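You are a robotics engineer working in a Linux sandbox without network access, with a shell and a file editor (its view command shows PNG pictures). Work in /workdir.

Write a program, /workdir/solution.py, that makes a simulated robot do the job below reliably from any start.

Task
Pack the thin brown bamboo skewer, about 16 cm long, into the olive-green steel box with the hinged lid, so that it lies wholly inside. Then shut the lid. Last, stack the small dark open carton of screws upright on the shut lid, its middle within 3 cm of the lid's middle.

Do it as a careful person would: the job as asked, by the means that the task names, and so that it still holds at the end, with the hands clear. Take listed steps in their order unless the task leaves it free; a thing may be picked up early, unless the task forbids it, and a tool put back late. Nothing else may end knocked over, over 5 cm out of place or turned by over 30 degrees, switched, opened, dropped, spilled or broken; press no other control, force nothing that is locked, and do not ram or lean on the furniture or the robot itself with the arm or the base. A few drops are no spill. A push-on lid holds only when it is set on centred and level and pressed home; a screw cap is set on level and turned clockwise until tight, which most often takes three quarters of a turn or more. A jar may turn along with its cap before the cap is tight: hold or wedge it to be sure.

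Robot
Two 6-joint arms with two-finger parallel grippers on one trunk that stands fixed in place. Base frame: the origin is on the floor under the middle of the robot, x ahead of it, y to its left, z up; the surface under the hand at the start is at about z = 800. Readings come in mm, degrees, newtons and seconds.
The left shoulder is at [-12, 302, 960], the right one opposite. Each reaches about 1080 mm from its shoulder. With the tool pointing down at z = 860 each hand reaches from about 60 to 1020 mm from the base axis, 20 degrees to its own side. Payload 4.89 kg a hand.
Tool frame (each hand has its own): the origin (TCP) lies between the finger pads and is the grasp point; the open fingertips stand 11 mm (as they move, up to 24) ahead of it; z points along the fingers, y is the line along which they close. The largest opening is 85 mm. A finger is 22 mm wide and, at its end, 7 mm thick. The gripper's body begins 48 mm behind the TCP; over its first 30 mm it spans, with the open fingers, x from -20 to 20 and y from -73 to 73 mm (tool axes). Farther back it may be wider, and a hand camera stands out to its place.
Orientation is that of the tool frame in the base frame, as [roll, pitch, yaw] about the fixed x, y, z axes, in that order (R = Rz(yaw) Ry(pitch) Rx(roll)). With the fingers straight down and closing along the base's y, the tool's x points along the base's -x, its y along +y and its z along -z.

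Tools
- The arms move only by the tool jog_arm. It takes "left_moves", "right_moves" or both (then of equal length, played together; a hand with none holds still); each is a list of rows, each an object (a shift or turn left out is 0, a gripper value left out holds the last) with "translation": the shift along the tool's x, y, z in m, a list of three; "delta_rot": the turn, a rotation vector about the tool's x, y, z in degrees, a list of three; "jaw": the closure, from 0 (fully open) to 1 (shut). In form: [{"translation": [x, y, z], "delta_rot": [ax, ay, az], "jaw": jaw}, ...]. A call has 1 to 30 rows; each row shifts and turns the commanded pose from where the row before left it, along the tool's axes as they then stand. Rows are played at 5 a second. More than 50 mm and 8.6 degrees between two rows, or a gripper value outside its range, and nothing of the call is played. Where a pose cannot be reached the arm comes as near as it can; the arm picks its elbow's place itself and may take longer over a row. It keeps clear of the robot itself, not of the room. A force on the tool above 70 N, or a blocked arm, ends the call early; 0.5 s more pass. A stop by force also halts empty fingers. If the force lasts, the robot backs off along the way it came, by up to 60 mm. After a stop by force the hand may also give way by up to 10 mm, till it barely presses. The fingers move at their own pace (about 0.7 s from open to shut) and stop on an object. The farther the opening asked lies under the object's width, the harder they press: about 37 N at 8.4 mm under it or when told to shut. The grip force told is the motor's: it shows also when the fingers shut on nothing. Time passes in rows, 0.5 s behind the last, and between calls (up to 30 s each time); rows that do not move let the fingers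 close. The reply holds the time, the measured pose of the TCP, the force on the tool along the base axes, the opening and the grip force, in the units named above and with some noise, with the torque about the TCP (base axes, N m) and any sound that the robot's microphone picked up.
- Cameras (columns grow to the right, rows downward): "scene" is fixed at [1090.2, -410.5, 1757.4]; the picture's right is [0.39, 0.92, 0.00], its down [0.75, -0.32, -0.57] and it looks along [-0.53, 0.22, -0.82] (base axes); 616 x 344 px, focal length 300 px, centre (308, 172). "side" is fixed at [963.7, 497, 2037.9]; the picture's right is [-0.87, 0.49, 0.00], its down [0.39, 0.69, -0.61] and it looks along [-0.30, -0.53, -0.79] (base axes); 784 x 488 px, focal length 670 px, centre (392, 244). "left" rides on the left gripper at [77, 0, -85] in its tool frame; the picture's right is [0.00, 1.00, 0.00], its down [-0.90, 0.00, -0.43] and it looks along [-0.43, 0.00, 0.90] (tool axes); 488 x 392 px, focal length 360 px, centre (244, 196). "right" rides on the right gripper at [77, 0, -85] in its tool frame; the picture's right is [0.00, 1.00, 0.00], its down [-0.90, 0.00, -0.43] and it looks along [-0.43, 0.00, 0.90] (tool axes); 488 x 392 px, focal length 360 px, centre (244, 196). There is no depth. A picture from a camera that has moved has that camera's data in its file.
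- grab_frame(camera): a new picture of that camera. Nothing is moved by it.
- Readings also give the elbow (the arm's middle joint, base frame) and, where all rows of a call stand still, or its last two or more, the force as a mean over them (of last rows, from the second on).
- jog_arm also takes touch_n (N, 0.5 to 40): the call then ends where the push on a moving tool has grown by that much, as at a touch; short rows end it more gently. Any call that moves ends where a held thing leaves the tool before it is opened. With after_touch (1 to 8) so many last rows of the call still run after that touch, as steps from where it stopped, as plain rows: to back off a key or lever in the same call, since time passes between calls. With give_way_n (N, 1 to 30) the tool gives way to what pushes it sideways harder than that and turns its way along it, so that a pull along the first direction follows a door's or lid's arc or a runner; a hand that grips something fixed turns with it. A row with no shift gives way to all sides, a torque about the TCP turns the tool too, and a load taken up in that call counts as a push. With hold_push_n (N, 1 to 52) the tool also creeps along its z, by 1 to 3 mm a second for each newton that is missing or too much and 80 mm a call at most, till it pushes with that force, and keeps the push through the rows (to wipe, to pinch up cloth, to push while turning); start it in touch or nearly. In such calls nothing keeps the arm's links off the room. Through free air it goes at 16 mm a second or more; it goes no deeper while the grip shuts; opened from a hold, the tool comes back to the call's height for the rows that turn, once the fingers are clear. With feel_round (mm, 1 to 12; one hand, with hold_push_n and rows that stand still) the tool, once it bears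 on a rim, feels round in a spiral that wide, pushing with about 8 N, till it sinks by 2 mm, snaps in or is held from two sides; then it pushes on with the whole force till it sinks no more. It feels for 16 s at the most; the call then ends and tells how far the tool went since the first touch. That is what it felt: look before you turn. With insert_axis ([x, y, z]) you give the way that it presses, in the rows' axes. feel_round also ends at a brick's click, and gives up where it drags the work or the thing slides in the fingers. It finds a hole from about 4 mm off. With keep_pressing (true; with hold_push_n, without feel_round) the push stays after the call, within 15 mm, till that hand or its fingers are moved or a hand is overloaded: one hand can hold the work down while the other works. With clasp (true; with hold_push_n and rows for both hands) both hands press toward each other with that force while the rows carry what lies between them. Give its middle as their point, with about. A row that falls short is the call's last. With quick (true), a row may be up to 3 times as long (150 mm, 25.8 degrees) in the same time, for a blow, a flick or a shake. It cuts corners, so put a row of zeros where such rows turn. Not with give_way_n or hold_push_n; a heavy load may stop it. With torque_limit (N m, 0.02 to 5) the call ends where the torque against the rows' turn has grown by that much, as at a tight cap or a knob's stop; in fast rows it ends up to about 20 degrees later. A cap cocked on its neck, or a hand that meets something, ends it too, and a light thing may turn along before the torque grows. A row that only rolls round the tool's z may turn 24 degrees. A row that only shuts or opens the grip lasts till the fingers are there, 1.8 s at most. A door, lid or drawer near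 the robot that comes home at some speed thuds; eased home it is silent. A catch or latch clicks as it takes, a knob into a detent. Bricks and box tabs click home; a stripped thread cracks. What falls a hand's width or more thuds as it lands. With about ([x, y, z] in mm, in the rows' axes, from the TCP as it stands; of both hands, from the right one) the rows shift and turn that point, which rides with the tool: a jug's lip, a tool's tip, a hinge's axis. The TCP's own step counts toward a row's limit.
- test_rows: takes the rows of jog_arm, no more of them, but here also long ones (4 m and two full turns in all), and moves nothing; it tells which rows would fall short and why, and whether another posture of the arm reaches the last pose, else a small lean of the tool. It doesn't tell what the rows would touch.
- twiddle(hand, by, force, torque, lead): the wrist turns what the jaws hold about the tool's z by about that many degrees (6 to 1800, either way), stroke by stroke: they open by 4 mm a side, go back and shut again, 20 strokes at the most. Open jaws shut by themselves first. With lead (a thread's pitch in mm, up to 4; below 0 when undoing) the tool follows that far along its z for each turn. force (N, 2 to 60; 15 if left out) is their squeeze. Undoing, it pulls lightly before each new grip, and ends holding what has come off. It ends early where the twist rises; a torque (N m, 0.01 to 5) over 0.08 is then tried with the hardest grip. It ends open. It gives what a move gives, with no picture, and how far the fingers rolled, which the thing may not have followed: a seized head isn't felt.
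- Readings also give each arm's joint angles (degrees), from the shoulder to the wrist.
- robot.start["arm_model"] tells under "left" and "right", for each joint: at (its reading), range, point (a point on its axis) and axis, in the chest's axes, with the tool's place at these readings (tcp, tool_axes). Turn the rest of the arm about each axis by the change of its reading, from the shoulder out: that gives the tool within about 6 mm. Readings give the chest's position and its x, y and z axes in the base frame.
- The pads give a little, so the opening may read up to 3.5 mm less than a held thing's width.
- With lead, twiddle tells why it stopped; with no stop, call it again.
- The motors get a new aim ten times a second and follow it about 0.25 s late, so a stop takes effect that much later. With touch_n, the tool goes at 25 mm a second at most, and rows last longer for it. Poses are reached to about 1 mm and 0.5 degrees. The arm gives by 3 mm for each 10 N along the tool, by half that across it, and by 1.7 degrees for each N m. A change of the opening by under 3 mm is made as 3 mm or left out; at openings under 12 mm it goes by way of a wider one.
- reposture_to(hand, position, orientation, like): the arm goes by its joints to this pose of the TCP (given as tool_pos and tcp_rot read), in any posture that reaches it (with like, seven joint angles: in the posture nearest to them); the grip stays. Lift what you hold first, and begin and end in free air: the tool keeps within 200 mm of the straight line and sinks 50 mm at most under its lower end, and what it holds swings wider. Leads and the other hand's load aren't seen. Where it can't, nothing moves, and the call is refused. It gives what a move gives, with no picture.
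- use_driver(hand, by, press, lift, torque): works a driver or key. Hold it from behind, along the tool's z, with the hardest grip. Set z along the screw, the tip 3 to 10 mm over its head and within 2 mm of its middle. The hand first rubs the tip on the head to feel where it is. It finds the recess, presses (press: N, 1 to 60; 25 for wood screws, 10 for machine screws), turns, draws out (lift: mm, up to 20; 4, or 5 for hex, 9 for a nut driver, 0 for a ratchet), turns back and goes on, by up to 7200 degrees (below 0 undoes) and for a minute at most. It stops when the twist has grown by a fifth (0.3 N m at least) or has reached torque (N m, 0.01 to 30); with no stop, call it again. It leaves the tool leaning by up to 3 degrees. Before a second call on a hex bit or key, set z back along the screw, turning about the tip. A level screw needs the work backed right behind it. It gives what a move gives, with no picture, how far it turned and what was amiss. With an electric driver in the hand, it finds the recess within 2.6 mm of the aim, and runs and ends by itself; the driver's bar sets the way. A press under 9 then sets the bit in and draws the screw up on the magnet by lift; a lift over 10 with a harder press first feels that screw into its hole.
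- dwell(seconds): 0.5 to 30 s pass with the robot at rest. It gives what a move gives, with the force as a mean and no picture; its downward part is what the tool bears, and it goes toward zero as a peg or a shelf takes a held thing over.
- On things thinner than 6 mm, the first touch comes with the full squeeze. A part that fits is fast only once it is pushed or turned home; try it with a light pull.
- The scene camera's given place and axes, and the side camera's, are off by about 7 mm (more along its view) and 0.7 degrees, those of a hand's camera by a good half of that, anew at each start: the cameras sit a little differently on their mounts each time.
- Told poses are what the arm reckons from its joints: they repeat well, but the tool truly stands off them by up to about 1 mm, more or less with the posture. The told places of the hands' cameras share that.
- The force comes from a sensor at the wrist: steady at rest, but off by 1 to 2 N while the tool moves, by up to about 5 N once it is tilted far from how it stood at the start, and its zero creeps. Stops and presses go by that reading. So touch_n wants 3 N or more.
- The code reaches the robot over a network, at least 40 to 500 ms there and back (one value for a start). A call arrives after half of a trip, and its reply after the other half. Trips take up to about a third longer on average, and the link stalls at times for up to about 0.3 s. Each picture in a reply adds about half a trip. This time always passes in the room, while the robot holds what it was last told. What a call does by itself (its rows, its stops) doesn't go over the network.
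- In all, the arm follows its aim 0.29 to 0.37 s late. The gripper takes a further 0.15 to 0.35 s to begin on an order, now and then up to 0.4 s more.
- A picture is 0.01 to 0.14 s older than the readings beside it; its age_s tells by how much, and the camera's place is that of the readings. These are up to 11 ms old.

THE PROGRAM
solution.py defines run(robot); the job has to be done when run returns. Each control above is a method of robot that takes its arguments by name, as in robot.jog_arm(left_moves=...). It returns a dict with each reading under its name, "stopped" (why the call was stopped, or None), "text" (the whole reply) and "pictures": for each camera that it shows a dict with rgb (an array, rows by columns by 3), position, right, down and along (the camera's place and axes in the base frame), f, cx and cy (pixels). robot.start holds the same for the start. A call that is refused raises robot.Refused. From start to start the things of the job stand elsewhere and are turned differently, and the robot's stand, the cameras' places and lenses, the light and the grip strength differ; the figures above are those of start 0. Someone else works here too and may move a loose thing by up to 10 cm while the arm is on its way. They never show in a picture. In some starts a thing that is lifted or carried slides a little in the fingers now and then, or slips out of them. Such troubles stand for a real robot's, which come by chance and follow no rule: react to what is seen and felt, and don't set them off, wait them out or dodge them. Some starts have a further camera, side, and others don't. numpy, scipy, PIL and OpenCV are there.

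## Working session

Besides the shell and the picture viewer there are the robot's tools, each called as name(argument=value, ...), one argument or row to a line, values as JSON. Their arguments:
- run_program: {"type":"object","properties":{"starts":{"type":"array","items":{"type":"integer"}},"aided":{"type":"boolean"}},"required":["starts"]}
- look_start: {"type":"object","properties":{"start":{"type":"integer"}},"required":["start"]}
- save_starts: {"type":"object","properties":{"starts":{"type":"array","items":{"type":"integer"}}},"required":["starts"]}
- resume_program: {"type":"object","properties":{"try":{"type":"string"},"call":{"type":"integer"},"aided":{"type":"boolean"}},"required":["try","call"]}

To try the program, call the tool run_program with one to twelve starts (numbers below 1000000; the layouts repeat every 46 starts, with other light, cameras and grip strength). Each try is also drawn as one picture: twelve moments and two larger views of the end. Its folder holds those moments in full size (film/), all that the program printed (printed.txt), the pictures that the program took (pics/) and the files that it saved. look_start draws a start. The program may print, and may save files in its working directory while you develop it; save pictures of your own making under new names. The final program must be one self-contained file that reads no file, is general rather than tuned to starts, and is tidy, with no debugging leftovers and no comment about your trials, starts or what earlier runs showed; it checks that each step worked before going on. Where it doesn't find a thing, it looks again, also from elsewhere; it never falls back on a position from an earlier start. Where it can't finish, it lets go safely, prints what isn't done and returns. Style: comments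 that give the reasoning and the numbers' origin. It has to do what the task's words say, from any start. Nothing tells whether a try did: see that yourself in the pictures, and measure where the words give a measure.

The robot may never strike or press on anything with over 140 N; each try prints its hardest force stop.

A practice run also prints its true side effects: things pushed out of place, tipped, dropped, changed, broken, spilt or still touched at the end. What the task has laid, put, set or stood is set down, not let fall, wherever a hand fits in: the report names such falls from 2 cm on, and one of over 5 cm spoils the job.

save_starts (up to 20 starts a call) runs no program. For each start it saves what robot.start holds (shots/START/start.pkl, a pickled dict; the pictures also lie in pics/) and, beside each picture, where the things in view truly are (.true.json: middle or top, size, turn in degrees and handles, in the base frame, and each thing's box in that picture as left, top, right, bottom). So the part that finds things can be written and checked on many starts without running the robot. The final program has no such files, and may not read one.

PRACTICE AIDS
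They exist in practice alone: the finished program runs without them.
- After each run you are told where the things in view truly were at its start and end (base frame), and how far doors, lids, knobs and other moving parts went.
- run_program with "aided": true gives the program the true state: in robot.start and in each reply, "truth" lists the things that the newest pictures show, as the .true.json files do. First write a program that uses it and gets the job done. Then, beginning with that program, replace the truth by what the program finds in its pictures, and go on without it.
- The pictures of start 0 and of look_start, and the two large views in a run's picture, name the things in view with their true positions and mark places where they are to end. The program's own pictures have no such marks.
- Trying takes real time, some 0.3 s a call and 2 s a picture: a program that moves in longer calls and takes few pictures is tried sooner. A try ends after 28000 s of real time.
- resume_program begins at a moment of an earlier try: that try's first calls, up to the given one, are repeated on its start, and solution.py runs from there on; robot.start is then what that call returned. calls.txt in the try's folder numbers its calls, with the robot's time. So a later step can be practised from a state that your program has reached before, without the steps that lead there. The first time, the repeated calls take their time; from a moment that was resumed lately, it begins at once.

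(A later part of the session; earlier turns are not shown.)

```bash
cd /workdir; mkdir -p dev out; cat > dev/common.py <<'EOF'
import pickle, json, glob, os, numpy as np, cv2
def load(s):
    d=pickle.load(open(f'/workdir/shots/{s}/start.pkl','rb'))
    return d
def truth(s):
    T={}
    for f in glob.glob(f'/workdir/shots/{s}/pics/*.true.json'):
        cam=f.split('_')[-1].split('.')[0]
        for t in json.load(open(f))['things']:
            T.setdefault(t['name'],dict(t,cams=[]))['cams'].append(cam)
    return T
def starts():
    return sorted(int(x) for x in os.listdir('/workdir/shots'))
def save(name,rgb):
    cv2.imwrite('/workdir/out/'+name,np.ascontiguousarray(rgb[...,::-1]))
def montage(ims,cols):
    h=max(i.shape[0] for i in ims); w=max(i.shape[1] for i in ims)
    rows=(len(ims)+cols-1)//cols
    M=np.zeros((rows*h,cols*w,3),np.uint8)
    for k,i in enumerate(ims):
        r,c=divmod(k,cols); M[r*h:r*h+i.shape[0],c*w:c*w+i.shape[1]]=i
    return M
EOF
cd dev; python3 -c "
from common import *
for s in starts():
    d=load(s);T=truth(s)
    print(s,list(d['pictures']),d['left_tool_pos'],d['left_tcp_rot'],d['right_tool_pos'],d['right_tcp_rot'],d['chest position'],d['pictures']['scene']['position'],d['pictures']['scene']['f'],d['pictures']['scene']['rgb'].shape,d['pictures']['left']['f'],d['pictures']['left']['rgb'].shape)
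    for n,t in T.items():
        print('    ',{k:v for k,v in t.items() if k not in('box','moves','tilt')})
"
```

```text
0 ['scene', 'right', 'left', 'side'] [382.4, 65.0, 1204.4] [180.0, 0.0, 180.0] [467.5, -387.4, 1244.4] [-179.9, -0.1, 180.0] [-0.0, -0.1, 960.0] [1090.2 -410.5 1757.4] 299.8 (344, 616, 3) 359.9 (392, 488, 3)
     {'name': 'long bamboo skewer', 'centre': [946.0, -134.0, 802.0], 'size': [154.0, 4.0, 4.0], 'yaw': -51.0, 'foot_top_z': [800.0, 804.0], 'cams': ['side', 'scene', 'right', 'left']}
     {'name': 'steel battery box', 'centre': [526.0, -63.0, 842.0], 'size': [200.0, 120.0, 85.0], 'yaw': 159.0, 'foot_top_z': [800.0, 885.0], 'cams': ['side', 'scene', 'right', 'left']}
     {'name': 'battery box lid', 'centre': [496.0, -141.0, 949.0], 'handles': [[483.0, -176.0, 977.0]], 'axis': [0.93, -0.36, 0.0], 'pivot': [503.0, -122.0, 886.0], 'now': 105.0, 'shut_open': [0.0, 105.0], 'cams': ['side', 'scene', 'right', 'left']}
     {'name': 'box of wood screws', 'centre': [487.0, -240.0, 826.0], 'size': [112.0, 72.0, 52.0], 'yaw': -90.0, 'foot_top_z': [800.0, 852.0], 'cams': ['side', 'scene', 'right', 'left']}
1 ['scene', 'right', 'left', 'side'] [359.7, 145.5, 1266.0] [-180.0, 0.0, -180.0] [375.8, -96.8, 1260.0] [-180.0, 0.0, 180.0] [0.1, -0.1, 959.9] [1192.2   29.2 1740.8] 308.7 (344, 616, 3) 359.9 (392, 488, 3)
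     {'name': 'long bamboo skewer', 'centre': [896.0, -134.0, 802.0], 'size': [154.0, 4.0, 4.0], 'yaw': -51.0, 'foot_top_z': [800.0, 804.0], 'cams': ['side', 'scene', 'right', 'left']}
     {'name': 'steel battery box', 'centre': [466.0, 106.0, 842.0], 'size': [200.0, 120.0, 85.0], 'yaw': 122.0, 'foot_top_z': [800.0, 885.0], 'cams': ['side', 'scene', 'right', 'left']}
     {'name': 'battery box lid', 'centre': [396.0, 62.0, 949.0], 'handles': [[363.0, 42.0, 977.0]], 'axis': [0.53, -0.85, 0.0], 'pivot': [413.0, 73.0, 886.0], 'now': 105.0, 'shut_open': [0.0, 105.0], 'cams': ['side', 'scene', 'right', 'left']}
     {'name': 'box of wood screws', 'centre': [508.0, -159.0, 826.0], 'size': [112.0, 72.0, 52.0], 'yaw': -90.0, 'foot_top_z': [800.0, 852.0], 'cams': ['side', 'scene', 'right', 'left']}
2 ['scene', 'right', 'left', 'side'] [362.7, 137.9, 1265.0] [179.9, 0.0, 179.9] [502.8, -248.7, 1220.3] [180.0, 0.0, 179.9] [0.0, 0.1, 959.7] [1000.5  254.  1814.8] 390.1 (344, 616, 3) 359.9 (392, 488, 3)
     {'name': 'long bamboo skewer', 'centre': [896.0, -134.0, 802.0], 'size': [154.0, 4.0, 4.0], 'yaw': -51.0, 'foot_top_z': [800.0, 804.0], 'cams': ['side', 'scene', 'right', 'left']}
     {'name': 'steel battery box', 'centre': [445.0, 48.0, 842.0], 'size': [200.0, 120.0, 85.0], 'yaw': 103.0, 'foot_top_z': [800.0, 885.0], 'cams': ['side', 'scene', 'right', 'left']}
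     {'name': 'battery box lid', 'centre': [364.0, 29.0, 949.0], 'handles': [[327.0, 20.0, 977.0]], 'axis': [0.23, -0.97, 0.0], 'pivot': [384.0, 33.0, 886.0], 'now': 105.0, 'shut_open': [0.0, 105.0], 'cams': ['side', 'scene', 'right', 'left']}
     {'name': 'box of wood screws', 'centre': [434.0, -147.0, 826.0], 'size': [112.0, 72.0, 52.0], 'yaw': -90.0, 'foot_top_z': [800.0, 852.0], 'cams': ['side', 'scene', 'right', 'left']}
3 ['scene', 'right', 'left', 'side'] [470.2, 380.1, 1225.0] [180.0, 0.0, 179.9] [415.2, -527.0, 1182.5] [179.9, 0.0, -180.0] [0.1, 0.0, 960.0] [ 895.   672.2 1611.1] 428.4 (344, 616, 3) 359.9 (392, 488, 3)
     {'name': 'long bamboo skewer', 'centre': [946.0, -34.0, 802.0], 'size': [154.0, 4.0, 4.0], 'yaw': -51.0, 'foot_top_z': [800.0, 804.0], 'cams': ['side', 'scene', 'right', 'left']}
     {'name': 'steel battery box', 'centre': [550.0, 212.0, 842.0], 'size': [200.0, 120.0, 85.0], 'yaw': 6.0, 'foot_top_z': [800.0, 885.0], 'cams': ['side', 'scene', 'right', 'left']}
     {'name': 'battery box lid', 'centre': [542.0, 295.0, 949.0], 'handles': [[538.0, 332.0, 977.0]], 'axis': [-1.0, -0.1, 0.0], 'pivot': [544.0, 275.0, 886.0], 'now': 105.0, 'shut_open': [0.0, 105.0], 'cams': ['side', 'scene', 'right', 'left']}
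     {'name': 'box of wood screws', 'centre': [494.0, -94.0, 826.0], 'size': [112.0, 72.0, 52.0], 'yaw': -90.0, 'foot_top_z': [800.0, 852.0], 'cams': ['side', 'scene', 'right', 'left']}
     {'name': 'anticlockwise spare propeller', 'centre': [480.0, -460.0, 803.0], 'size': [151.0, 16.0, 7.0], 'yaw': -96.0, 'foot_top_z': [800.0, 807.0], 'cams': ['side', 'scene', 'right', 'left']}
     {'name': 'clockwise spare propeller', 'centre': [540.0, -460.0, 803.0], 'size': [151.0, 16.0, 7.0], 'yaw': -78.0, 'foot_top_z': [800.0, 807.0], 'cams': ['side', 'scene', 'right', 'left']}
     {'name': 'flight battery', 'centre': [640.0, -460.0, 814.0], 'size': [70.0, 33.0, 28.0], 'yaw': -90.0, 'foot_top_z': [800.0, 828.0], 'cams': ['side', 'scene', 'right', 'left']}
     {'name': 'purple battery plug', 'centre': [640.0, -589.0, 804.0], 'size': [16.0, 8.0, 25.0], 'yaw': 0.0, 'foot_top_z': [800.0, 808.0], 'cams': ['side', 'scene', 'right', 'left']}
     {'name': 'red lead of the purple battery', 'centre': [651.0, -536.0, 804.0], 'corners': [[670.0, -543.0, 802.0], [669.0, -528.0, 802.0], [636.0, -496.0, 811.0], [636.0, -576.0, 804.0]], 'top_z': 811.0, 'cams': ['side', 'scene', 'right', 'left']}
4 ['scene', 'right', 'left', 'side'] [378.1, 413.8, 1213.0] [180.0, 0.0, -180.0] [385.5, 42.2, 1243.0] [180.0, 0.0, -180.0] [0.1, -0.0, 959.8] [1125.  -427.9 1552.7] 293.3 (344, 616, 3) 359.9 (392, 488, 3)
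     {'name': 'long bamboo skewer', 'centre': [896.0, -34.0, 802.0], 'size': [154.0, 4.0, 4.0], 'yaw': -51.0, 'foot_top_z': [800.0, 804.0], 'cams': ['side', 'scene', 'right', 'left']}
     {'name': 'steel battery box', 'centre': [527.0, 446.0, 842.0], 'size': [200.0, 120.0, 85.0], 'yaw': 93.0, 'foot_top_z': [800.0, 885.0], 'cams': ['side', 'scene', 'right', 'left']}
     {'name': 'battery box lid', 'centre': [444.0, 442.0, 949.0], 'handles': [[406.0, 440.0, 977.0]], 'axis': [0.05, -1.0, 0.0], 'pivot': [464.0, 443.0, 886.0], 'now': 105.0, 'shut_open': [0.0, 105.0], 'cams': ['side', 'scene', 'right', 'left']}
     {'name': 'box of wood screws', 'centre': [530.0, -146.0, 826.0], 'size': [112.0, 72.0, 52.0], 'yaw': -90.0, 'foot_top_z': [800.0, 852.0], 'cams': ['side', 'scene', 'right', 'left']}
5 ['scene', 'right', 'left', 'side'] [437.4, 451.6, 1170.5] [-180.0, 0.0, 180.0] [383.8, 58.0, 1144.6] [-179.8, -0.1, 179.9] [-0.0, 0.1, 960.1] [ 915.5 -589.4 1524.1] 320.7 (344, 616, 3) 359.9 (392, 488, 3)
     {'name': 'long bamboo skewer', 'centre': [846.0, -34.0, 802.0], 'size': [154.0, 4.0, 4.0], 'yaw': -51.0, 'foot_top_z': [800.0, 804.0], 'cams': ['side', 'scene', 'right', 'left']}
     {'name': 'steel battery box', 'centre': [472.0, 473.0, 842.0], 'size': [200.0, 120.0, 85.0], 'yaw': -88.0, 'foot_top_z': [800.0, 885.0], 'cams': ['side', 'scene', 'right', 'left']}
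     {'name': 'battery box lid', 'centre': [555.0, 476.0, 949.0], 'handles': [[593.0, 478.0, 977.0]], 'axis': [-0.04, 1.0, 0.0], 'pivot': [535.0, 475.0, 886.0], 'now': 105.0, 'shut_open': [0.0, 105.0], 'cams': ['side', 'scene', 'right', 'left']}
     {'name': 'box of wood screws', 'centre': [415.0, -244.0, 826.0], 'size': [112.0, 72.0, 52.0], 'yaw': -90.0, 'foot_top_z': [800.0, 852.0], 'cams': ['side', 'scene', 'right', 'left']}
     {'name': 'radio transmitter', 'centre': [669.0, 560.0, 818.0], 'size': [150.0, 117.0, 36.0], 'yaw': -90.0, 'foot_top_z': [800.0, 836.0], 'cams': ['side', 'scene', 'right', 'left']}
     {'name': 'flight battery', 'centre': [635.0, 300.0, 814.0], 'size': [70.0, 33.0, 28.0], 'yaw': -90.0, 'foot_top_z': [800.0, 828.0], 'cams': ['side', 'scene', 'right', 'left']}
     {'name': 'blue battery plug', 'centre': [635.0, 171.0, 804.0], 'size': [16.0, 8.0, 25.0], 'yaw': 0.0, 'foot_top_z': [800.0, 808.0], 'cams': ['side', 'scene', 'right', 'left']}
6 ['scene', 'right', 'left', 'side'] [572.2, 342.7, 1196.5] [-180.0, 0.0, 180.0] [529.8, -183.8, 1188.1] [180.0, 0.0, 180.0] [0.0, -0.1, 959.9] [ 956.5  570.1 1698.1] 472.6 (344, 616, 3) 359.9 (392, 488, 3)
     {'name': 'long bamboo skewer', 'centre': [946.0, -84.0, 802.0], 'size': [154.0, 4.0, 4.0], 'yaw': -51.0, 'foot_top_z': [800.0, 804.0], 'cams': ['side', 'scene', 'right', 'left']}
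     {'name': 'steel battery box', 'centre': [561.0, 180.0, 842.0], 'size': [200.0, 120.0, 85.0], 'yaw': -100.0, 'foot_top_z': [800.0, 885.0], 'cams': ['side', 'scene', 'right', 'left']}
     {'name': 'battery box lid', 'centre': [643.0, 166.0, 949.0], 'handles': [[680.0, 159.0, 977.0]], 'axis': [0.17, 0.99, 0.0], 'pivot': [623.0, 169.0, 886.0], 'now': 105.0, 'shut_open': [0.0, 105.0], 'cams': ['side', 'scene', 'right', 'left']}
     {'name': 'box of wood screws', 'centre': [584.0, -231.0, 826.0], 'size': [112.0, 72.0, 52.0], 'yaw': -90.0, 'foot_top_z': [800.0, 852.0], 'cams': ['side', 'scene', 'right', 'left']}
     {'name': 'arming switch', 'centre': [729.0, 470.0, 840.0], 'handles': [[729.0, 470.0, 842.0]], 'axis': [0.0, -1.0, 0.0], 'now': 0.0, 'shut_open': [0.0, 10.0], 'cams': ['side', 'scene', 'right', 'left']}
     {'name': 'pitch stick', 'centre': [773.0, 467.0, 851.0], 'handles': [[773.0, 467.0, 856.0]], 'axis': [0.0, 1.0, 0.0], 'pivot': [773.0, 467.0, 830.0], 'now': 0.0, 'shut_open': [-26.0, 26.0], 'cams': ['side', 'scene', 'right', 'left']}
     {'name': 'flight battery', 'centre': [735.0, 250.0, 814.0], 'size': [70.0, 33.0, 28.0], 'yaw': -90.0, 'foot_top_z': [800.0, 828.0], 'cams': ['side', 'scene', 'right', 'left']}
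     {'name': 'radio power switch', 'centre': [777.0, 515.0, 840.0], 'handles': [[777.0, 515.0, 842.0]], 'axis': [0.0, -1.0, 0.0], 'now': 0.0, 'shut_open': [0.0, 10.0], 'cams': ['side', 'scene', 'right', 'left']}
     {'name': 'beeper switch', 'centre': [729.0, 560.0, 840.0], 'handles': [[729.0, 560.0, 842.0]], 'axis': [0.0, -1.0, 0.0], 'now': 0.0, 'shut_open': [0.0, 10.0], 'cams': ['side', 'scene', 'right', 'left']}
     {'name': 'throttle stick', 'centre': [764.0, 553.0, 849.0], 'handles': [[762.0, 553.0, 853.0]], 'axis': [0.0, 1.0, 0.0], 'pivot': [773.0, 553.0, 830.0], 'now': -26.0, 'shut_open': [-26.0, 26.0], 'cams': ['side', 'scene', 'right', 'left']}
7 ['scene', 'right', 'left', 'side'] [440.2, 177.9, 1230.0] [-179.8, 0.1, -179.9] [516.5, -218.1, 1169.2] [180.0, 0.0, -180.0] [0.1, -0.1, 960.2] [ 860.2 -521.2 1766.7] 385.6 (344, 616, 3) 359.9 (392, 488, 3)
     {'name': 'long bamboo skewer', 'centre': [946.0, -84.0, 802.0], 'size': [154.0, 4.0, 4.0], 'yaw': -51.0, 'foot_top_z': [800.0, 804.0], 'cams': ['side', 'scene', 'right', 'left']}
     {'name': 'steel battery box', 'centre': [601.0, 36.0, 842.0], 'size': [200.0, 120.0, 85.0], 'yaw': 64.0, 'foot_top_z': [800.0, 885.0], 'cams': ['side', 'scene', 'right', 'left']}
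     {'name': 'battery box lid', 'centre': [527.0, 73.0, 949.0], 'handles': [[492.0, 90.0, 977.0]], 'axis': [-0.44, -0.9, 0.0], 'pivot': [545.0, 64.0, 886.0], 'now': 105.0, 'shut_open': [0.0, 105.0], 'cams': ['side', 'scene', 'right', 'left']}
     {'name': 'box of wood screws', 'centre': [618.0, -205.0, 826.0], 'size': [112.0, 72.0, 52.0], 'yaw': -90.0, 'foot_top_z': [800.0, 852.0], 'cams': ['side', 'scene', 'right', 'left']}
8 ['scene', 'right', 'left', 'side'] [383.5, 57.7, 1262.1] [180.0, -0.1, 179.9] [507.2, -440.3, 1177.9] [179.9, 0.1, 179.9] [-0.1, 0.1, 960.2] [1173.    27.5 1599.3] 321.4 (344, 616, 3) 359.9 (392, 488, 3)
     {'name': 'long bamboo skewer', 'centre': [846.0, -134.0, 802.0], 'size': [154.0, 4.0, 4.0], 'yaw': -51.0, 'foot_top_z': [800.0, 804.0], 'cams': ['side', 'scene', 'right', 'left']}
     {'name': 'steel battery box', 'centre': [489.0, -66.0, 842.0], 'size': [200.0, 120.0, 85.0], 'yaw': 163.0, 'foot_top_z': [800.0, 885.0], 'cams': ['side', 'scene', 'right', 'left']}
     {'name': 'battery box lid', 'centre': [464.0, -145.0, 949.0], 'handles': [[453.0, -182.0, 977.0]], 'axis': [0.96, -0.3, 0.0], 'pivot': [470.0, -126.0, 886.0], 'now': 105.0, 'shut_open': [0.0, 105.0], 'cams': ['side', 'scene', 'right', 'left']}
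     {'name': 'box of wood screws', 'centre': [560.0, -280.0, 826.0], 'size': [112.0, 72.0, 52.0], 'yaw': -90.0, 'foot_top_z': [800.0, 852.0], 'cams': ['side', 'scene', 'right', 'left']}
     {'name': 'flight battery', 'centre': [540.0, -560.0, 814.0], 'size': [70.0, 33.0, 28.0], 'yaw': -90.0, 'foot_top_z': [800.0, 828.0], 'cams': ['side', 'side', 'scene', 'scene', 'right', 'right', 'left', 'left']}
     {'name': 'clockwise spare propeller', 'centre': [440.0, -560.0, 803.0], 'size': [151.0, 16.0, 7.0], 'yaw': -78.0, 'foot_top_z': [800.0, 807.0], 'cams': ['side', 'scene', 'right', 'left']}
     {'name': 'anticlockwise spare propeller', 'centre': [380.0, -560.0, 803.0], 'size': [151.0, 16.0, 7.0], 'yaw': -96.0, 'foot_top_z': [800.0, 807.0], 'cams': ['side', 'scene', 'right', 'left']}
     {'name': 'red lead of the purple battery', 'centre': [551.0, -635.0, 804.0], 'corners': [[570.0, -643.0, 802.0], [569.0, -627.0, 802.0], [536.0, -596.0, 811.0], [536.0, -675.0, 804.0]], 'top_z': 811.0, 'cams': ['side', 'scene', 'right', 'left']}
     {'name': 'black lead of the purple battery', 'centre': [561.0, -635.0, 803.0], 'corners': [[574.0, -650.0, 802.0], [576.0, -623.0, 802.0], [544.0, -596.0, 811.0], [544.0, -676.0, 804.0]], 'top_z': 811.0, 'cams': ['side', 'scene', 'right', 'left']}
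     {'name': 'red lead of the green battery', 'centre': [651.0, -635.0, 804.0], 'corners': [[670.0, -643.0, 802.0], [669.0, -627.0, 802.0], [636.0, -596.0, 811.0], [636.0, -675.0, 804.0]], 'top_z': 811.0, 'cams': ['side', 'scene', 'right', 'left']}
     {'name': 'charger go key', 'centre': [772.0, -600.0, 855.0], 'handles': [[772.0, -600.0, 857.0]], 'axis': [0.0, 0.0, -1.0], 'now': -0.0, 'shut_open': [0.0, 2.0], 'cams': ['side', 'scene', 'right', 'left']}
     {'name': 'purple battery plug', 'centre': [540.0, -688.0, 804.0], 'size': [16.0, 8.0, 25.0], 'yaw': 0.0, 'foot_top_z': [800.0, 808.0], 'cams': ['side', 'scene', 'right', 'left']}
9 ['scene', 'right', 'left', 'side'] [369.3, 117.2, 1273.1] [-180.0, 0.0, 179.9] [447.0, -338.2, 1252.5] [180.0, 0.0, 180.0] [-0.0, 0.0, 960.1] [ 745.6  558.8 1582.6] 446.6 (344, 616, 3) 359.9 (392, 488, 3)
     {'name': 'long bamboo skewer', 'centre': [896.0, -134.0, 802.0], 'size': [154.0, 4.0, 4.0], 'yaw': -51.0, 'foot_top_z': [800.0, 804.0], 'cams': ['side', 'scene', 'right', 'left']}
     {'name': 'steel battery box', 'centre': [548.0, -85.0, 842.0], 'size': [200.0, 120.0, 85.0], 'yaw': 31.0, 'foot_top_z': [800.0, 885.0], 'cams': ['side', 'scene', 'right', 'left']}
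     {'name': 'battery box lid', 'centre': [505.0, -14.0, 949.0], 'handles': [[486.0, 19.0, 977.0]], 'axis': [-0.86, -0.51, 0.0], 'pivot': [516.0, -31.0, 886.0], 'now': 105.0, 'shut_open': [0.0, 105.0], 'cams': ['side', 'scene', 'right', 'left']}
     {'name': 'box of wood screws', 'centre': [435.0, -291.0, 826.0], 'size': [112.0, 72.0, 52.0], 'yaw': -90.0, 'foot_top_z': [800.0, 852.0], 'cams': ['side', 'scene', 'right', 'left']}
10 ['scene', 'right', 'left', 'side'] [428.4, 361.2, 1230.8] [180.0, 0.0, 180.0] [469.4, -65.9, 1191.8] [-179.9, 0.0, -180.0] [-0.1, -0.0, 960.1] [1101.6 1110.9 1723.6] 472.6 (344, 616, 3) 359.9 (392, 488, 3)
     {'name': 'long bamboo skewer', 'centre': [946.0, -84.0, 802.0], 'size': [154.0, 4.0, 4.0], 'yaw': -51.0, 'foot_top_z': [800.0, 804.0], 'cams': ['side', 'scene', 'right', 'left']}
     {'name': 'steel battery box', 'centre': [630.0, 281.0, 842.0], 'size': [200.0, 120.0, 85.0], 'yaw': -83.0, 'foot_top_z': [800.0, 885.0], 'cams': ['side', 'scene', 'right', 'left']}
     {'name': 'battery box lid', 'centre': [712.0, 291.0, 949.0], 'handles': [[750.0, 296.0, 977.0]], 'axis': [-0.13, 0.99, 0.0], 'pivot': [693.0, 289.0, 886.0], 'now': 105.0, 'shut_open': [0.0, 105.0], 'cams': ['side', 'scene', 'right', 'left']}
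     {'name': 'box of wood screws', 'centre': [589.0, -5.0, 826.0], 'size': [112.0, 72.0, 52.0], 'yaw': -90.0, 'foot_top_z': [800.0, 852.0], 'cams': ['side', 'scene', 'right', 'left']}
11 ['scene', 'right', 'left', 'side'] [461.8, 110.0, 1194.9] [-180.0, 0.1, -180.0] [492.3, -268.1, 1243.1] [-179.9, 0.0, -180.0] [0.1, -0.1, 959.9] [1045.9  285.6 1683.1] 360.2 (344, 616, 3) 359.9 (392, 488, 3)
     {'name': 'long bamboo skewer', 'centre': [896.0, -34.0, 802.0], 'size': [154.0, 4.0, 4.0], 'yaw': -51.0, 'foot_top_z': [800.0, 804.0], 'cams': ['side', 'scene', 'right', 'left']}
     {'name': 'steel battery box', 'centre': [517.0, -33.0, 842.0], 'size': [200.0, 120.0, 85.0], 'yaw': 30.0, 'foot_top_z': [800.0, 885.0], 'cams': ['side', 'scene', 'right', 'left']}
     {'name': 'battery box lid', 'centre': [475.0, 39.0, 949.0], 'handles': [[456.0, 71.0, 977.0]], 'axis': [-0.86, -0.5, 0.0], 'pivot': [485.0, 21.0, 886.0], 'now': 105.0, 'shut_open': [0.0, 105.0], 'cams': ['side', 'scene', 'right', 'left']}
     {'name': 'box of wood screws', 'centre': [421.0, -277.0, 826.0], 'size': [112.0, 72.0, 52.0], 'yaw': -90.0, 'foot_top_z': [800.0, 852.0], 'cams': ['side', 'scene', 'right', 'left']}
12 ['scene', 'right', 'left', 'side'] [375.8, 96.6, 1260.9] [180.0, 0.0, -180.0] [513.5, -224.4, 1200.8] [180.0, 0.0, -180.0] [-0.0, -0.0, 960.0] [1087.4  -47.3 1722. ] 313.2 (344, 616, 3) 359.9 (392, 488, 3)
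     {'name': 'long bamboo skewer', 'centre': [846.0, -134.0, 802.0], 'size': [154.0, 4.0, 4.0], 'yaw': -51.0, 'foot_top_z': [800.0, 804.0], 'cams': ['side', 'scene', 'right', 'left']}
     {'name': 'steel battery box', 'centre': [491.0, 32.0, 842.0], 'size': [200.0, 120.0, 85.0], 'yaw': -179.0, 'foot_top_z': [800.0, 885.0], 'cams': ['side', 'scene', 'right', 'left']}
     {'name': 'battery box lid', 'centre': [492.0, -51.0, 949.0], 'handles': [[493.0, -89.0, 977.0]], 'axis': [1.0, 0.02, 0.0], 'pivot': [492.0, -31.0, 886.0], 'now': 105.0, 'shut_open': [0.0, 105.0], 'cams': ['side', 'scene', 'right', 'left']}
     {'name': 'box of wood screws', 'centre': [446.0, -270.0, 826.0], 'size': [112.0, 72.0, 52.0], 'yaw': -90.0, 'foot_top_z': [800.0, 852.0], 'cams': ['side', 'scene', 'right', 'left']}
13 ['scene', 'right', 'left', 'side'] [410.1, 547.9, 1225.9] [180.0, 0.0, 179.9] [387.3, -12.1, 1228.2] [-180.0, 0.0, 180.0] [-0.1, -0.1, 960.0] [1113.5  453.5 1818.3] 460.2 (344, 616, 3) 359.9 (392, 488, 3)
     {'name': 'long bamboo skewer', 'centre': [896.0, -84.0, 802.0], 'size': [154.0, 4.0, 4.0], 'yaw': -51.0, 'foot_top_z': [800.0, 804.0], 'cams': ['side', 'scene', 'right', 'left']}
     {'name': 'steel battery box', 'centre': [507.0, 412.0, 842.0], 'size': [200.0, 120.0, 85.0], 'yaw': -90.0, 'foot_top_z': [800.0, 885.0], 'cams': ['side', 'scene', 'right', 'left']}
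     {'name': 'battery box lid', 'centre': [590.0, 413.0, 949.0], 'handles': [[628.0, 413.0, 977.0]], 'axis': [-0.01, 1.0, 0.0], 'pivot': [570.0, 412.0, 886.0], 'now': 105.0, 'shut_open': [0.0, 105.0], 'cams': ['side', 'scene', 'right', 'left']}
     {'name': 'box of wood screws', 'centre': [596.0, -146.0, 826.0], 'size': [112.0, 72.0, 52.0], 'yaw': -90.0, 'foot_top_z': [800.0, 852.0], 'cams': ['side', 'scene', 'right', 'left']}
14 ['scene', 'right', 'left', 'side'] [453.4, 328.8, 1233.3] [-180.0, 0.0, -180.0] [460.2, -115.3, 1192.5] [-180.0, 0.0, -180.0] [0.1, 0.1, 960.0] [1143.2   22.2 1701.2] 303.7 (344, 616, 3) 359.9 (392, 488, 3)
     {'name': 'long bamboo skewer', 'centre': [846.0, -84.0, 802.0], 'size': [154.0, 4.0, 4.0], 'yaw': -51.0, 'foot_top_z': [800.0, 804.0], 'cams': ['side', 'scene', 'right', 'left']}
     {'name': 'steel battery box', 'centre': [499.0, 196.0, 842.0], 'size': [200.0, 120.0, 85.0], 'yaw': 121.0, 'foot_top_z': [800.0, 885.0], 'cams': ['side', 'scene', 'right', 'left']}
     {'name': 'battery box lid', 'centre': [428.0, 153.0, 949.0], 'handles': [[395.0, 134.0, 977.0]], 'axis': [0.51, -0.86, 0.0], 'pivot': [445.0, 164.0, 886.0], 'now': 105.0, 'shut_open': [0.0, 105.0], 'cams': ['side', 'scene', 'right', 'left']}
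     {'name': 'box of wood screws', 'centre': [441.0, -302.0, 826.0], 'size': [112.0, 72.0, 52.0], 'yaw': -90.0, 'foot_top_z': [800.0, 852.0], 'cams': ['side', 'scene', 'right', 'left']}
15 ['scene', 'right', 'left', 'side'] [517.9, 214.6, 1200.8] [-180.0, 0.0, -180.0] [441.2, -174.0, 1245.0] [-180.0, 0.0, -180.0] [0.1, 0.0, 959.9] [1209.  -233.8 1678.5] 296.3 (344, 616, 3) 359.9 (392, 488, 3)
     {'name': 'long bamboo skewer', 'centre': [946.0, -34.0, 802.0], 'size': [154.0, 4.0, 4.0], 'yaw': -51.0, 'foot_top_z': [800.0, 804.0], 'cams': ['side', 'scene', 'right', 'left']}
     {'name': 'steel battery box', 'centre': [509.0, 4.0, 842.0], 'size': [200.0, 120.0, 85.0], 'yaw': -11.0, 'foot_top_z': [800.0, 885.0], 'cams': ['side', 'scene', 'right', 'left']}
     {'name': 'battery box lid', 'centre': [524.0, 86.0, 949.0], 'handles': [[531.0, 123.0, 977.0]], 'axis': [-0.98, 0.18, 0.0], 'pivot': [520.0, 66.0, 886.0], 'now': 105.0, 'shut_open': [0.0, 105.0], 'cams': ['side', 'scene', 'right', 'left']}
     {'name': 'box of wood screws', 'centre': [670.0, -139.0, 826.0], 'size': [112.0, 72.0, 52.0], 'yaw': -90.0, 'foot_top_z': [800.0, 852.0], 'cams': ['side', 'scene', 'right', 'left']}
16 ['scene', 'right', 'left', 'side'] [533.4, 172.5, 1166.7] [-180.0, 0.0, -180.0] [502.4, -246.8, 1193.5] [-179.9, -0.1, -180.0] [-0.1, 0.1, 960.2] [ 885.5 -423.9 1771.4] 351.4 (344, 616, 3) 359.9 (392, 488, 3)
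     {'name': 'long bamboo skewer', 'centre': [846.0, -34.0, 802.0], 'size': [154.0, 4.0, 4.0], 'yaw': -51.0, 'foot_top_z': [800.0, 804.0], 'cams': ['side', 'scene', 'right', 'left']}
     {'name': 'steel battery box', 'centre': [471.0, 19.0, 842.0], 'size': [200.0, 120.0, 85.0], 'yaw': 93.0, 'foot_top_z': [800.0, 885.0], 'cams': ['side', 'scene', 'right', 'left']}
     {'name': 'battery box lid', 'centre': [388.0, 15.0, 949.0], 'handles': [[350.0, 13.0, 977.0]], 'axis': [0.05, -1.0, 0.0], 'pivot': [408.0, 16.0, 886.0], 'now': 105.0, 'shut_open': [0.0, 105.0], 'cams': ['side', 'scene', 'right', 'left']}
     {'name': 'box of wood screws', 'centre': [435.0, -193.0, 826.0], 'size': [112.0, 72.0, 52.0], 'yaw': -90.0, 'foot_top_z': [800.0, 852.0], 'cams': ['side', 'scene', 'right', 'left']}
     {'name': 'blue battery plug', 'centre': [635.0, 171.0, 804.0], 'size': [16.0, 8.0, 25.0], 'yaw': 0.0, 'foot_top_z': [800.0, 808.0], 'cams': ['side', 'scene', 'right', 'left']}
     {'name': 'red lead of the blue battery', 'centre': [646.0, 224.0, 804.0], 'corners': [[665.0, 217.0, 802.0], [664.0, 232.0, 802.0], [631.0, 264.0, 811.0], [631.0, 184.0, 804.0]], 'top_z': 811.0, 'cams': ['side', 'scene', 'right', 'left']}
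     {'name': 'black lead of the blue battery', 'centre': [656.0, 225.0, 803.0], 'corners': [[669.0, 210.0, 802.0], [671.0, 237.0, 802.0], [639.0, 264.0, 811.0], [639.0, 184.0, 804.0]], 'top_z': 811.0, 'cams': ['side', 'scene', 'right', 'left']}
     {'name': 'flight battery', 'centre': [635.0, 300.0, 814.0], 'size': [70.0, 33.0, 28.0], 'yaw': -90.0, 'foot_top_z': [800.0, 828.0], 'cams': ['side', 'side', 'scene', 'scene', 'right', 'right', 'left', 'left']}
     {'name': 'front left propeller', 'centre': [809.0, 207.0, 835.0], 'size': [145.0, 46.0, 7.0], 'yaw': -90.0, 'foot_top_z': [831.0, 839.0], 'cams': ['side', 'scene', 'right', 'left']}
     {'name': 'front left motor', 'centre': [809.0, 207.0, 827.0], 'axis': [0.0, 0.0, 1.0], 'pivot': [809.0, 207.0, 820.0], 'now': -0.0, 'shut_open': [0.0, 360.0], 'cams': ['side', 'scene', 'right', 'left']}
     {'name': 'clockwise spare propeller', 'centre': [440.0, -460.0, 803.0], 'size': [151.0, 16.0, 7.0], 'yaw': -78.0, 'foot_top_z': [800.0, 807.0], 'cams': ['side', 'scene', 'right', 'left']}
17 ['scene', 'right', 'left', 'side'] [468.1, 306.7, 1185.7] [180.0, 0.0, 179.8] [455.8, -131.6, 1210.1] [-180.0, 0.1, 180.0] [-0.1, 0.1, 959.9] [1016.7  378.3 1820.8] 472.6 (344, 616, 3) 359.9 (392, 488, 3)
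     {'name': 'long bamboo skewer', 'centre': [896.0, -84.0, 802.0], 'size': [154.0, 4.0, 4.0], 'yaw': -51.0, 'foot_top_z': [800.0, 804.0], 'cams': ['side', 'scene', 'right', 'left']}
     {'name': 'steel battery box', 'centre': [437.0, 85.0, 842.0], 'size': [200.0, 120.0, 85.0], 'yaw': -85.0, 'foot_top_z': [800.0, 885.0], 'cams': ['side', 'scene', 'right', 'left']}
     {'name': 'battery box lid', 'centre': [520.0, 92.0, 949.0], 'handles': [[558.0, 96.0, 977.0]], 'axis': [-0.09, 1.0, 0.0], 'pivot': [500.0, 90.0, 886.0], 'now': 105.0, 'shut_open': [0.0, 105.0], 'cams': ['side', 'scene', 'right', 'left']}
     {'name': 'box of wood screws', 'centre': [464.0, -100.0, 826.0], 'size': [112.0, 72.0, 52.0], 'yaw': -90.0, 'foot_top_z': [800.0, 852.0], 'cams': ['side', 'scene', 'right', 'left']}
     {'name': 'flight battery', 'centre': [685.0, 250.0, 814.0], 'size': [70.0, 33.0, 28.0], 'yaw': -90.0, 'foot_top_z': [800.0, 828.0], 'cams': ['side', 'scene', 'right', 'left']}
     {'name': 'arming switch', 'centre': [679.0, 470.0, 840.0], 'handles': [[679.0, 470.0, 842.0]], 'axis': [0.0, -1.0, 0.0], 'now': 0.0, 'shut_open': [0.0, 10.0], 'cams': ['side', 'scene', 'right', 'left']}
     {'name': 'pitch stick', 'centre': [723.0, 467.0, 851.0], 'handles': [[723.0, 467.0, 856.0]], 'axis': [0.0, 1.0, 0.0], 'pivot': [723.0, 467.0, 830.0], 'now': 0.0, 'shut_open': [-26.0, 26.0], 'cams': ['side', 'scene', 'right', 'left']}
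18 ['scene', 'right', 'left', 'side'] [513.7, 537.4, 1224.1] [-180.0, 0.0, -180.0] [388.1, -1.2, 1256.7] [-180.0, 0.0, -180.0] [-0.1, -0.1, 960.0] [ 803.1  651.5 1738.7] 465.0 (344, 616, 3) 359.9 (392, 488, 3)
     {'name': 'long bamboo skewer', 'centre': [846.0, -84.0, 802.0], 'size': [154.0, 4.0, 4.0], 'yaw': -51.0, 'foot_top_z': [800.0, 804.0], 'cams': ['side', 'scene', 'right', 'left']}
     {'name': 'steel battery box', 'centre': [423.0, 328.0, 842.0], 'size': [200.0, 120.0, 85.0], 'yaw': -134.0, 'foot_top_z': [800.0, 885.0], 'cams': ['side', 'scene', 'right', 'left']}
     {'name': 'battery box lid', 'centre': [482.0, 270.0, 949.0], 'handles': [[509.0, 243.0, 977.0]], 'axis': [0.7, 0.71, 0.0], 'pivot': [468.0, 284.0, 886.0], 'now': 105.0, 'shut_open': [0.0, 105.0], 'cams': ['side', 'scene', 'right', 'left']}
     {'name': 'box of wood screws', 'centre': [503.0, -346.0, 826.0], 'size': [112.0, 72.0, 52.0], 'yaw': -90.0, 'foot_top_z': [800.0, 852.0], 'cams': ['side', 'scene', 'right', 'left']}
     {'name': 'beeper switch', 'centre': [629.0, 560.0, 840.0], 'handles': [[629.0, 560.0, 842.0]], 'axis': [0.0, -1.0, 0.0], 'now': 0.0, 'shut_open': [0.0, 10.0], 'cams': ['side', 'scene', 'right', 'left']}
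     {'name': 'throttle stick', 'centre': [664.0, 553.0, 849.0], 'handles': [[662.0, 553.0, 853.0]], 'axis': [0.0, 1.0, 0.0], 'pivot': [673.0, 553.0, 830.0], 'now': -26.0, 'shut_open': [-26.0, 26.0], 'cams': ['side', 'scene', 'right', 'left']}
     {'name': 'arming switch', 'centre': [629.0, 470.0, 840.0], 'handles': [[629.0, 470.0, 842.0]], 'axis': [0.0, -1.0, 0.0], 'now': 0.0, 'shut_open': [0.0, 10.0], 'cams': ['side', 'scene', 'right', 'left']}
     {'name': 'pitch stick', 'centre': [673.0, 467.0, 851.0], 'handles': [[673.0, 467.0, 856.0]], 'axis': [0.0, 1.0, 0.0], 'pivot': [673.0, 467.0, 830.0], 'now': 0.0, 'shut_open': [-26.0, 26.0], 'cams': ['side', 'scene', 'right', 'left']}
     {'name': 'radio power switch', 'centre': [677.0, 515.0, 840.0], 'handles': [[677.0, 515.0, 842.0]], 'axis': [0.0, -1.0, 0.0], 'now': 0.0, 'shut_open': [0.0, 10.0], 'cams': ['side', 'scene', 'right', 'left']}
     {'name': 'radio transmitter', 'centre': [669.0, 510.0, 818.0], 'size': [150.0, 117.0, 36.0], 'yaw': -90.0, 'foot_top_z': [800.0, 836.0], 'cams': ['side', 'scene', 'right', 'left']}
19 ['scene', 'right', 'left', 'side'] [418.5, 373.6, 1196.2] [180.0, 0.0, 180.0] [430.2, -476.0, 1210.2] [-180.0, 0.0, -180.0] [0.2, -0.1, 960.0] [ 830.9 -663.2 1722. ] 315.3 (344, 616, 3) 359.9 (392, 488, 3)
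     {'name': 'long bamboo skewer', 'centre': [946.0, -134.0, 802.0], 'size': [154.0, 4.0, 4.0], 'yaw': -51.0, 'foot_top_z': [800.0, 804.0], 'cams': ['side', 'scene', 'right', 'left']}
     {'name': 'steel battery box', 'centre': [533.0, 334.0, 842.0], 'size': [200.0, 120.0, 85.0], 'yaw': 66.0, 'foot_top_z': [800.0, 885.0], 'cams': ['side', 'scene', 'right', 'left']}
     {'name': 'battery box lid', 'centre': [457.0, 367.0, 949.0], 'handles': [[422.0, 382.0, 977.0]], 'axis': [-0.4, -0.92, 0.0], 'pivot': [475.0, 359.0, 886.0], 'now': 105.0, 'shut_open': [0.0, 105.0], 'cams': ['side', 'scene', 'right', 'left']}
     {'name': 'box of wood screws', 'centre': [628.0, 42.0, 826.0], 'size': [112.0, 72.0, 52.0], 'yaw': -90.0, 'foot_top_z': [800.0, 852.0], 'cams': ['side', 'scene', 'right', 'left']}
     {'name': 'anticlockwise spare propeller', 'centre': [480.0, -560.0, 803.0], 'size': [151.0, 16.0, 7.0], 'yaw': -96.0, 'foot_top_z': [800.0, 807.0], 'cams': ['side', 'scene', 'right', 'left']}
     {'name': 'clockwise spare propeller', 'centre': [540.0, -560.0, 803.0], 'size': [151.0, 16.0, 7.0], 'yaw': -78.0, 'foot_top_z': [800.0, 807.0], 'cams': ['side', 'scene', 'right', 'left']}
```

```bash
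cd /workdir/dev; python3 -c "
from common import *
save('m_scene0.png',montage([load(s)['pictures']['scene']['rgb'] for s in range(0,12)],3))
save('m_hand0.png',montage([load(s)['pictures'][c]['rgb'] for s in range(0,6) for c in ('right','left')],4))
"
```

```text
(no output)
```

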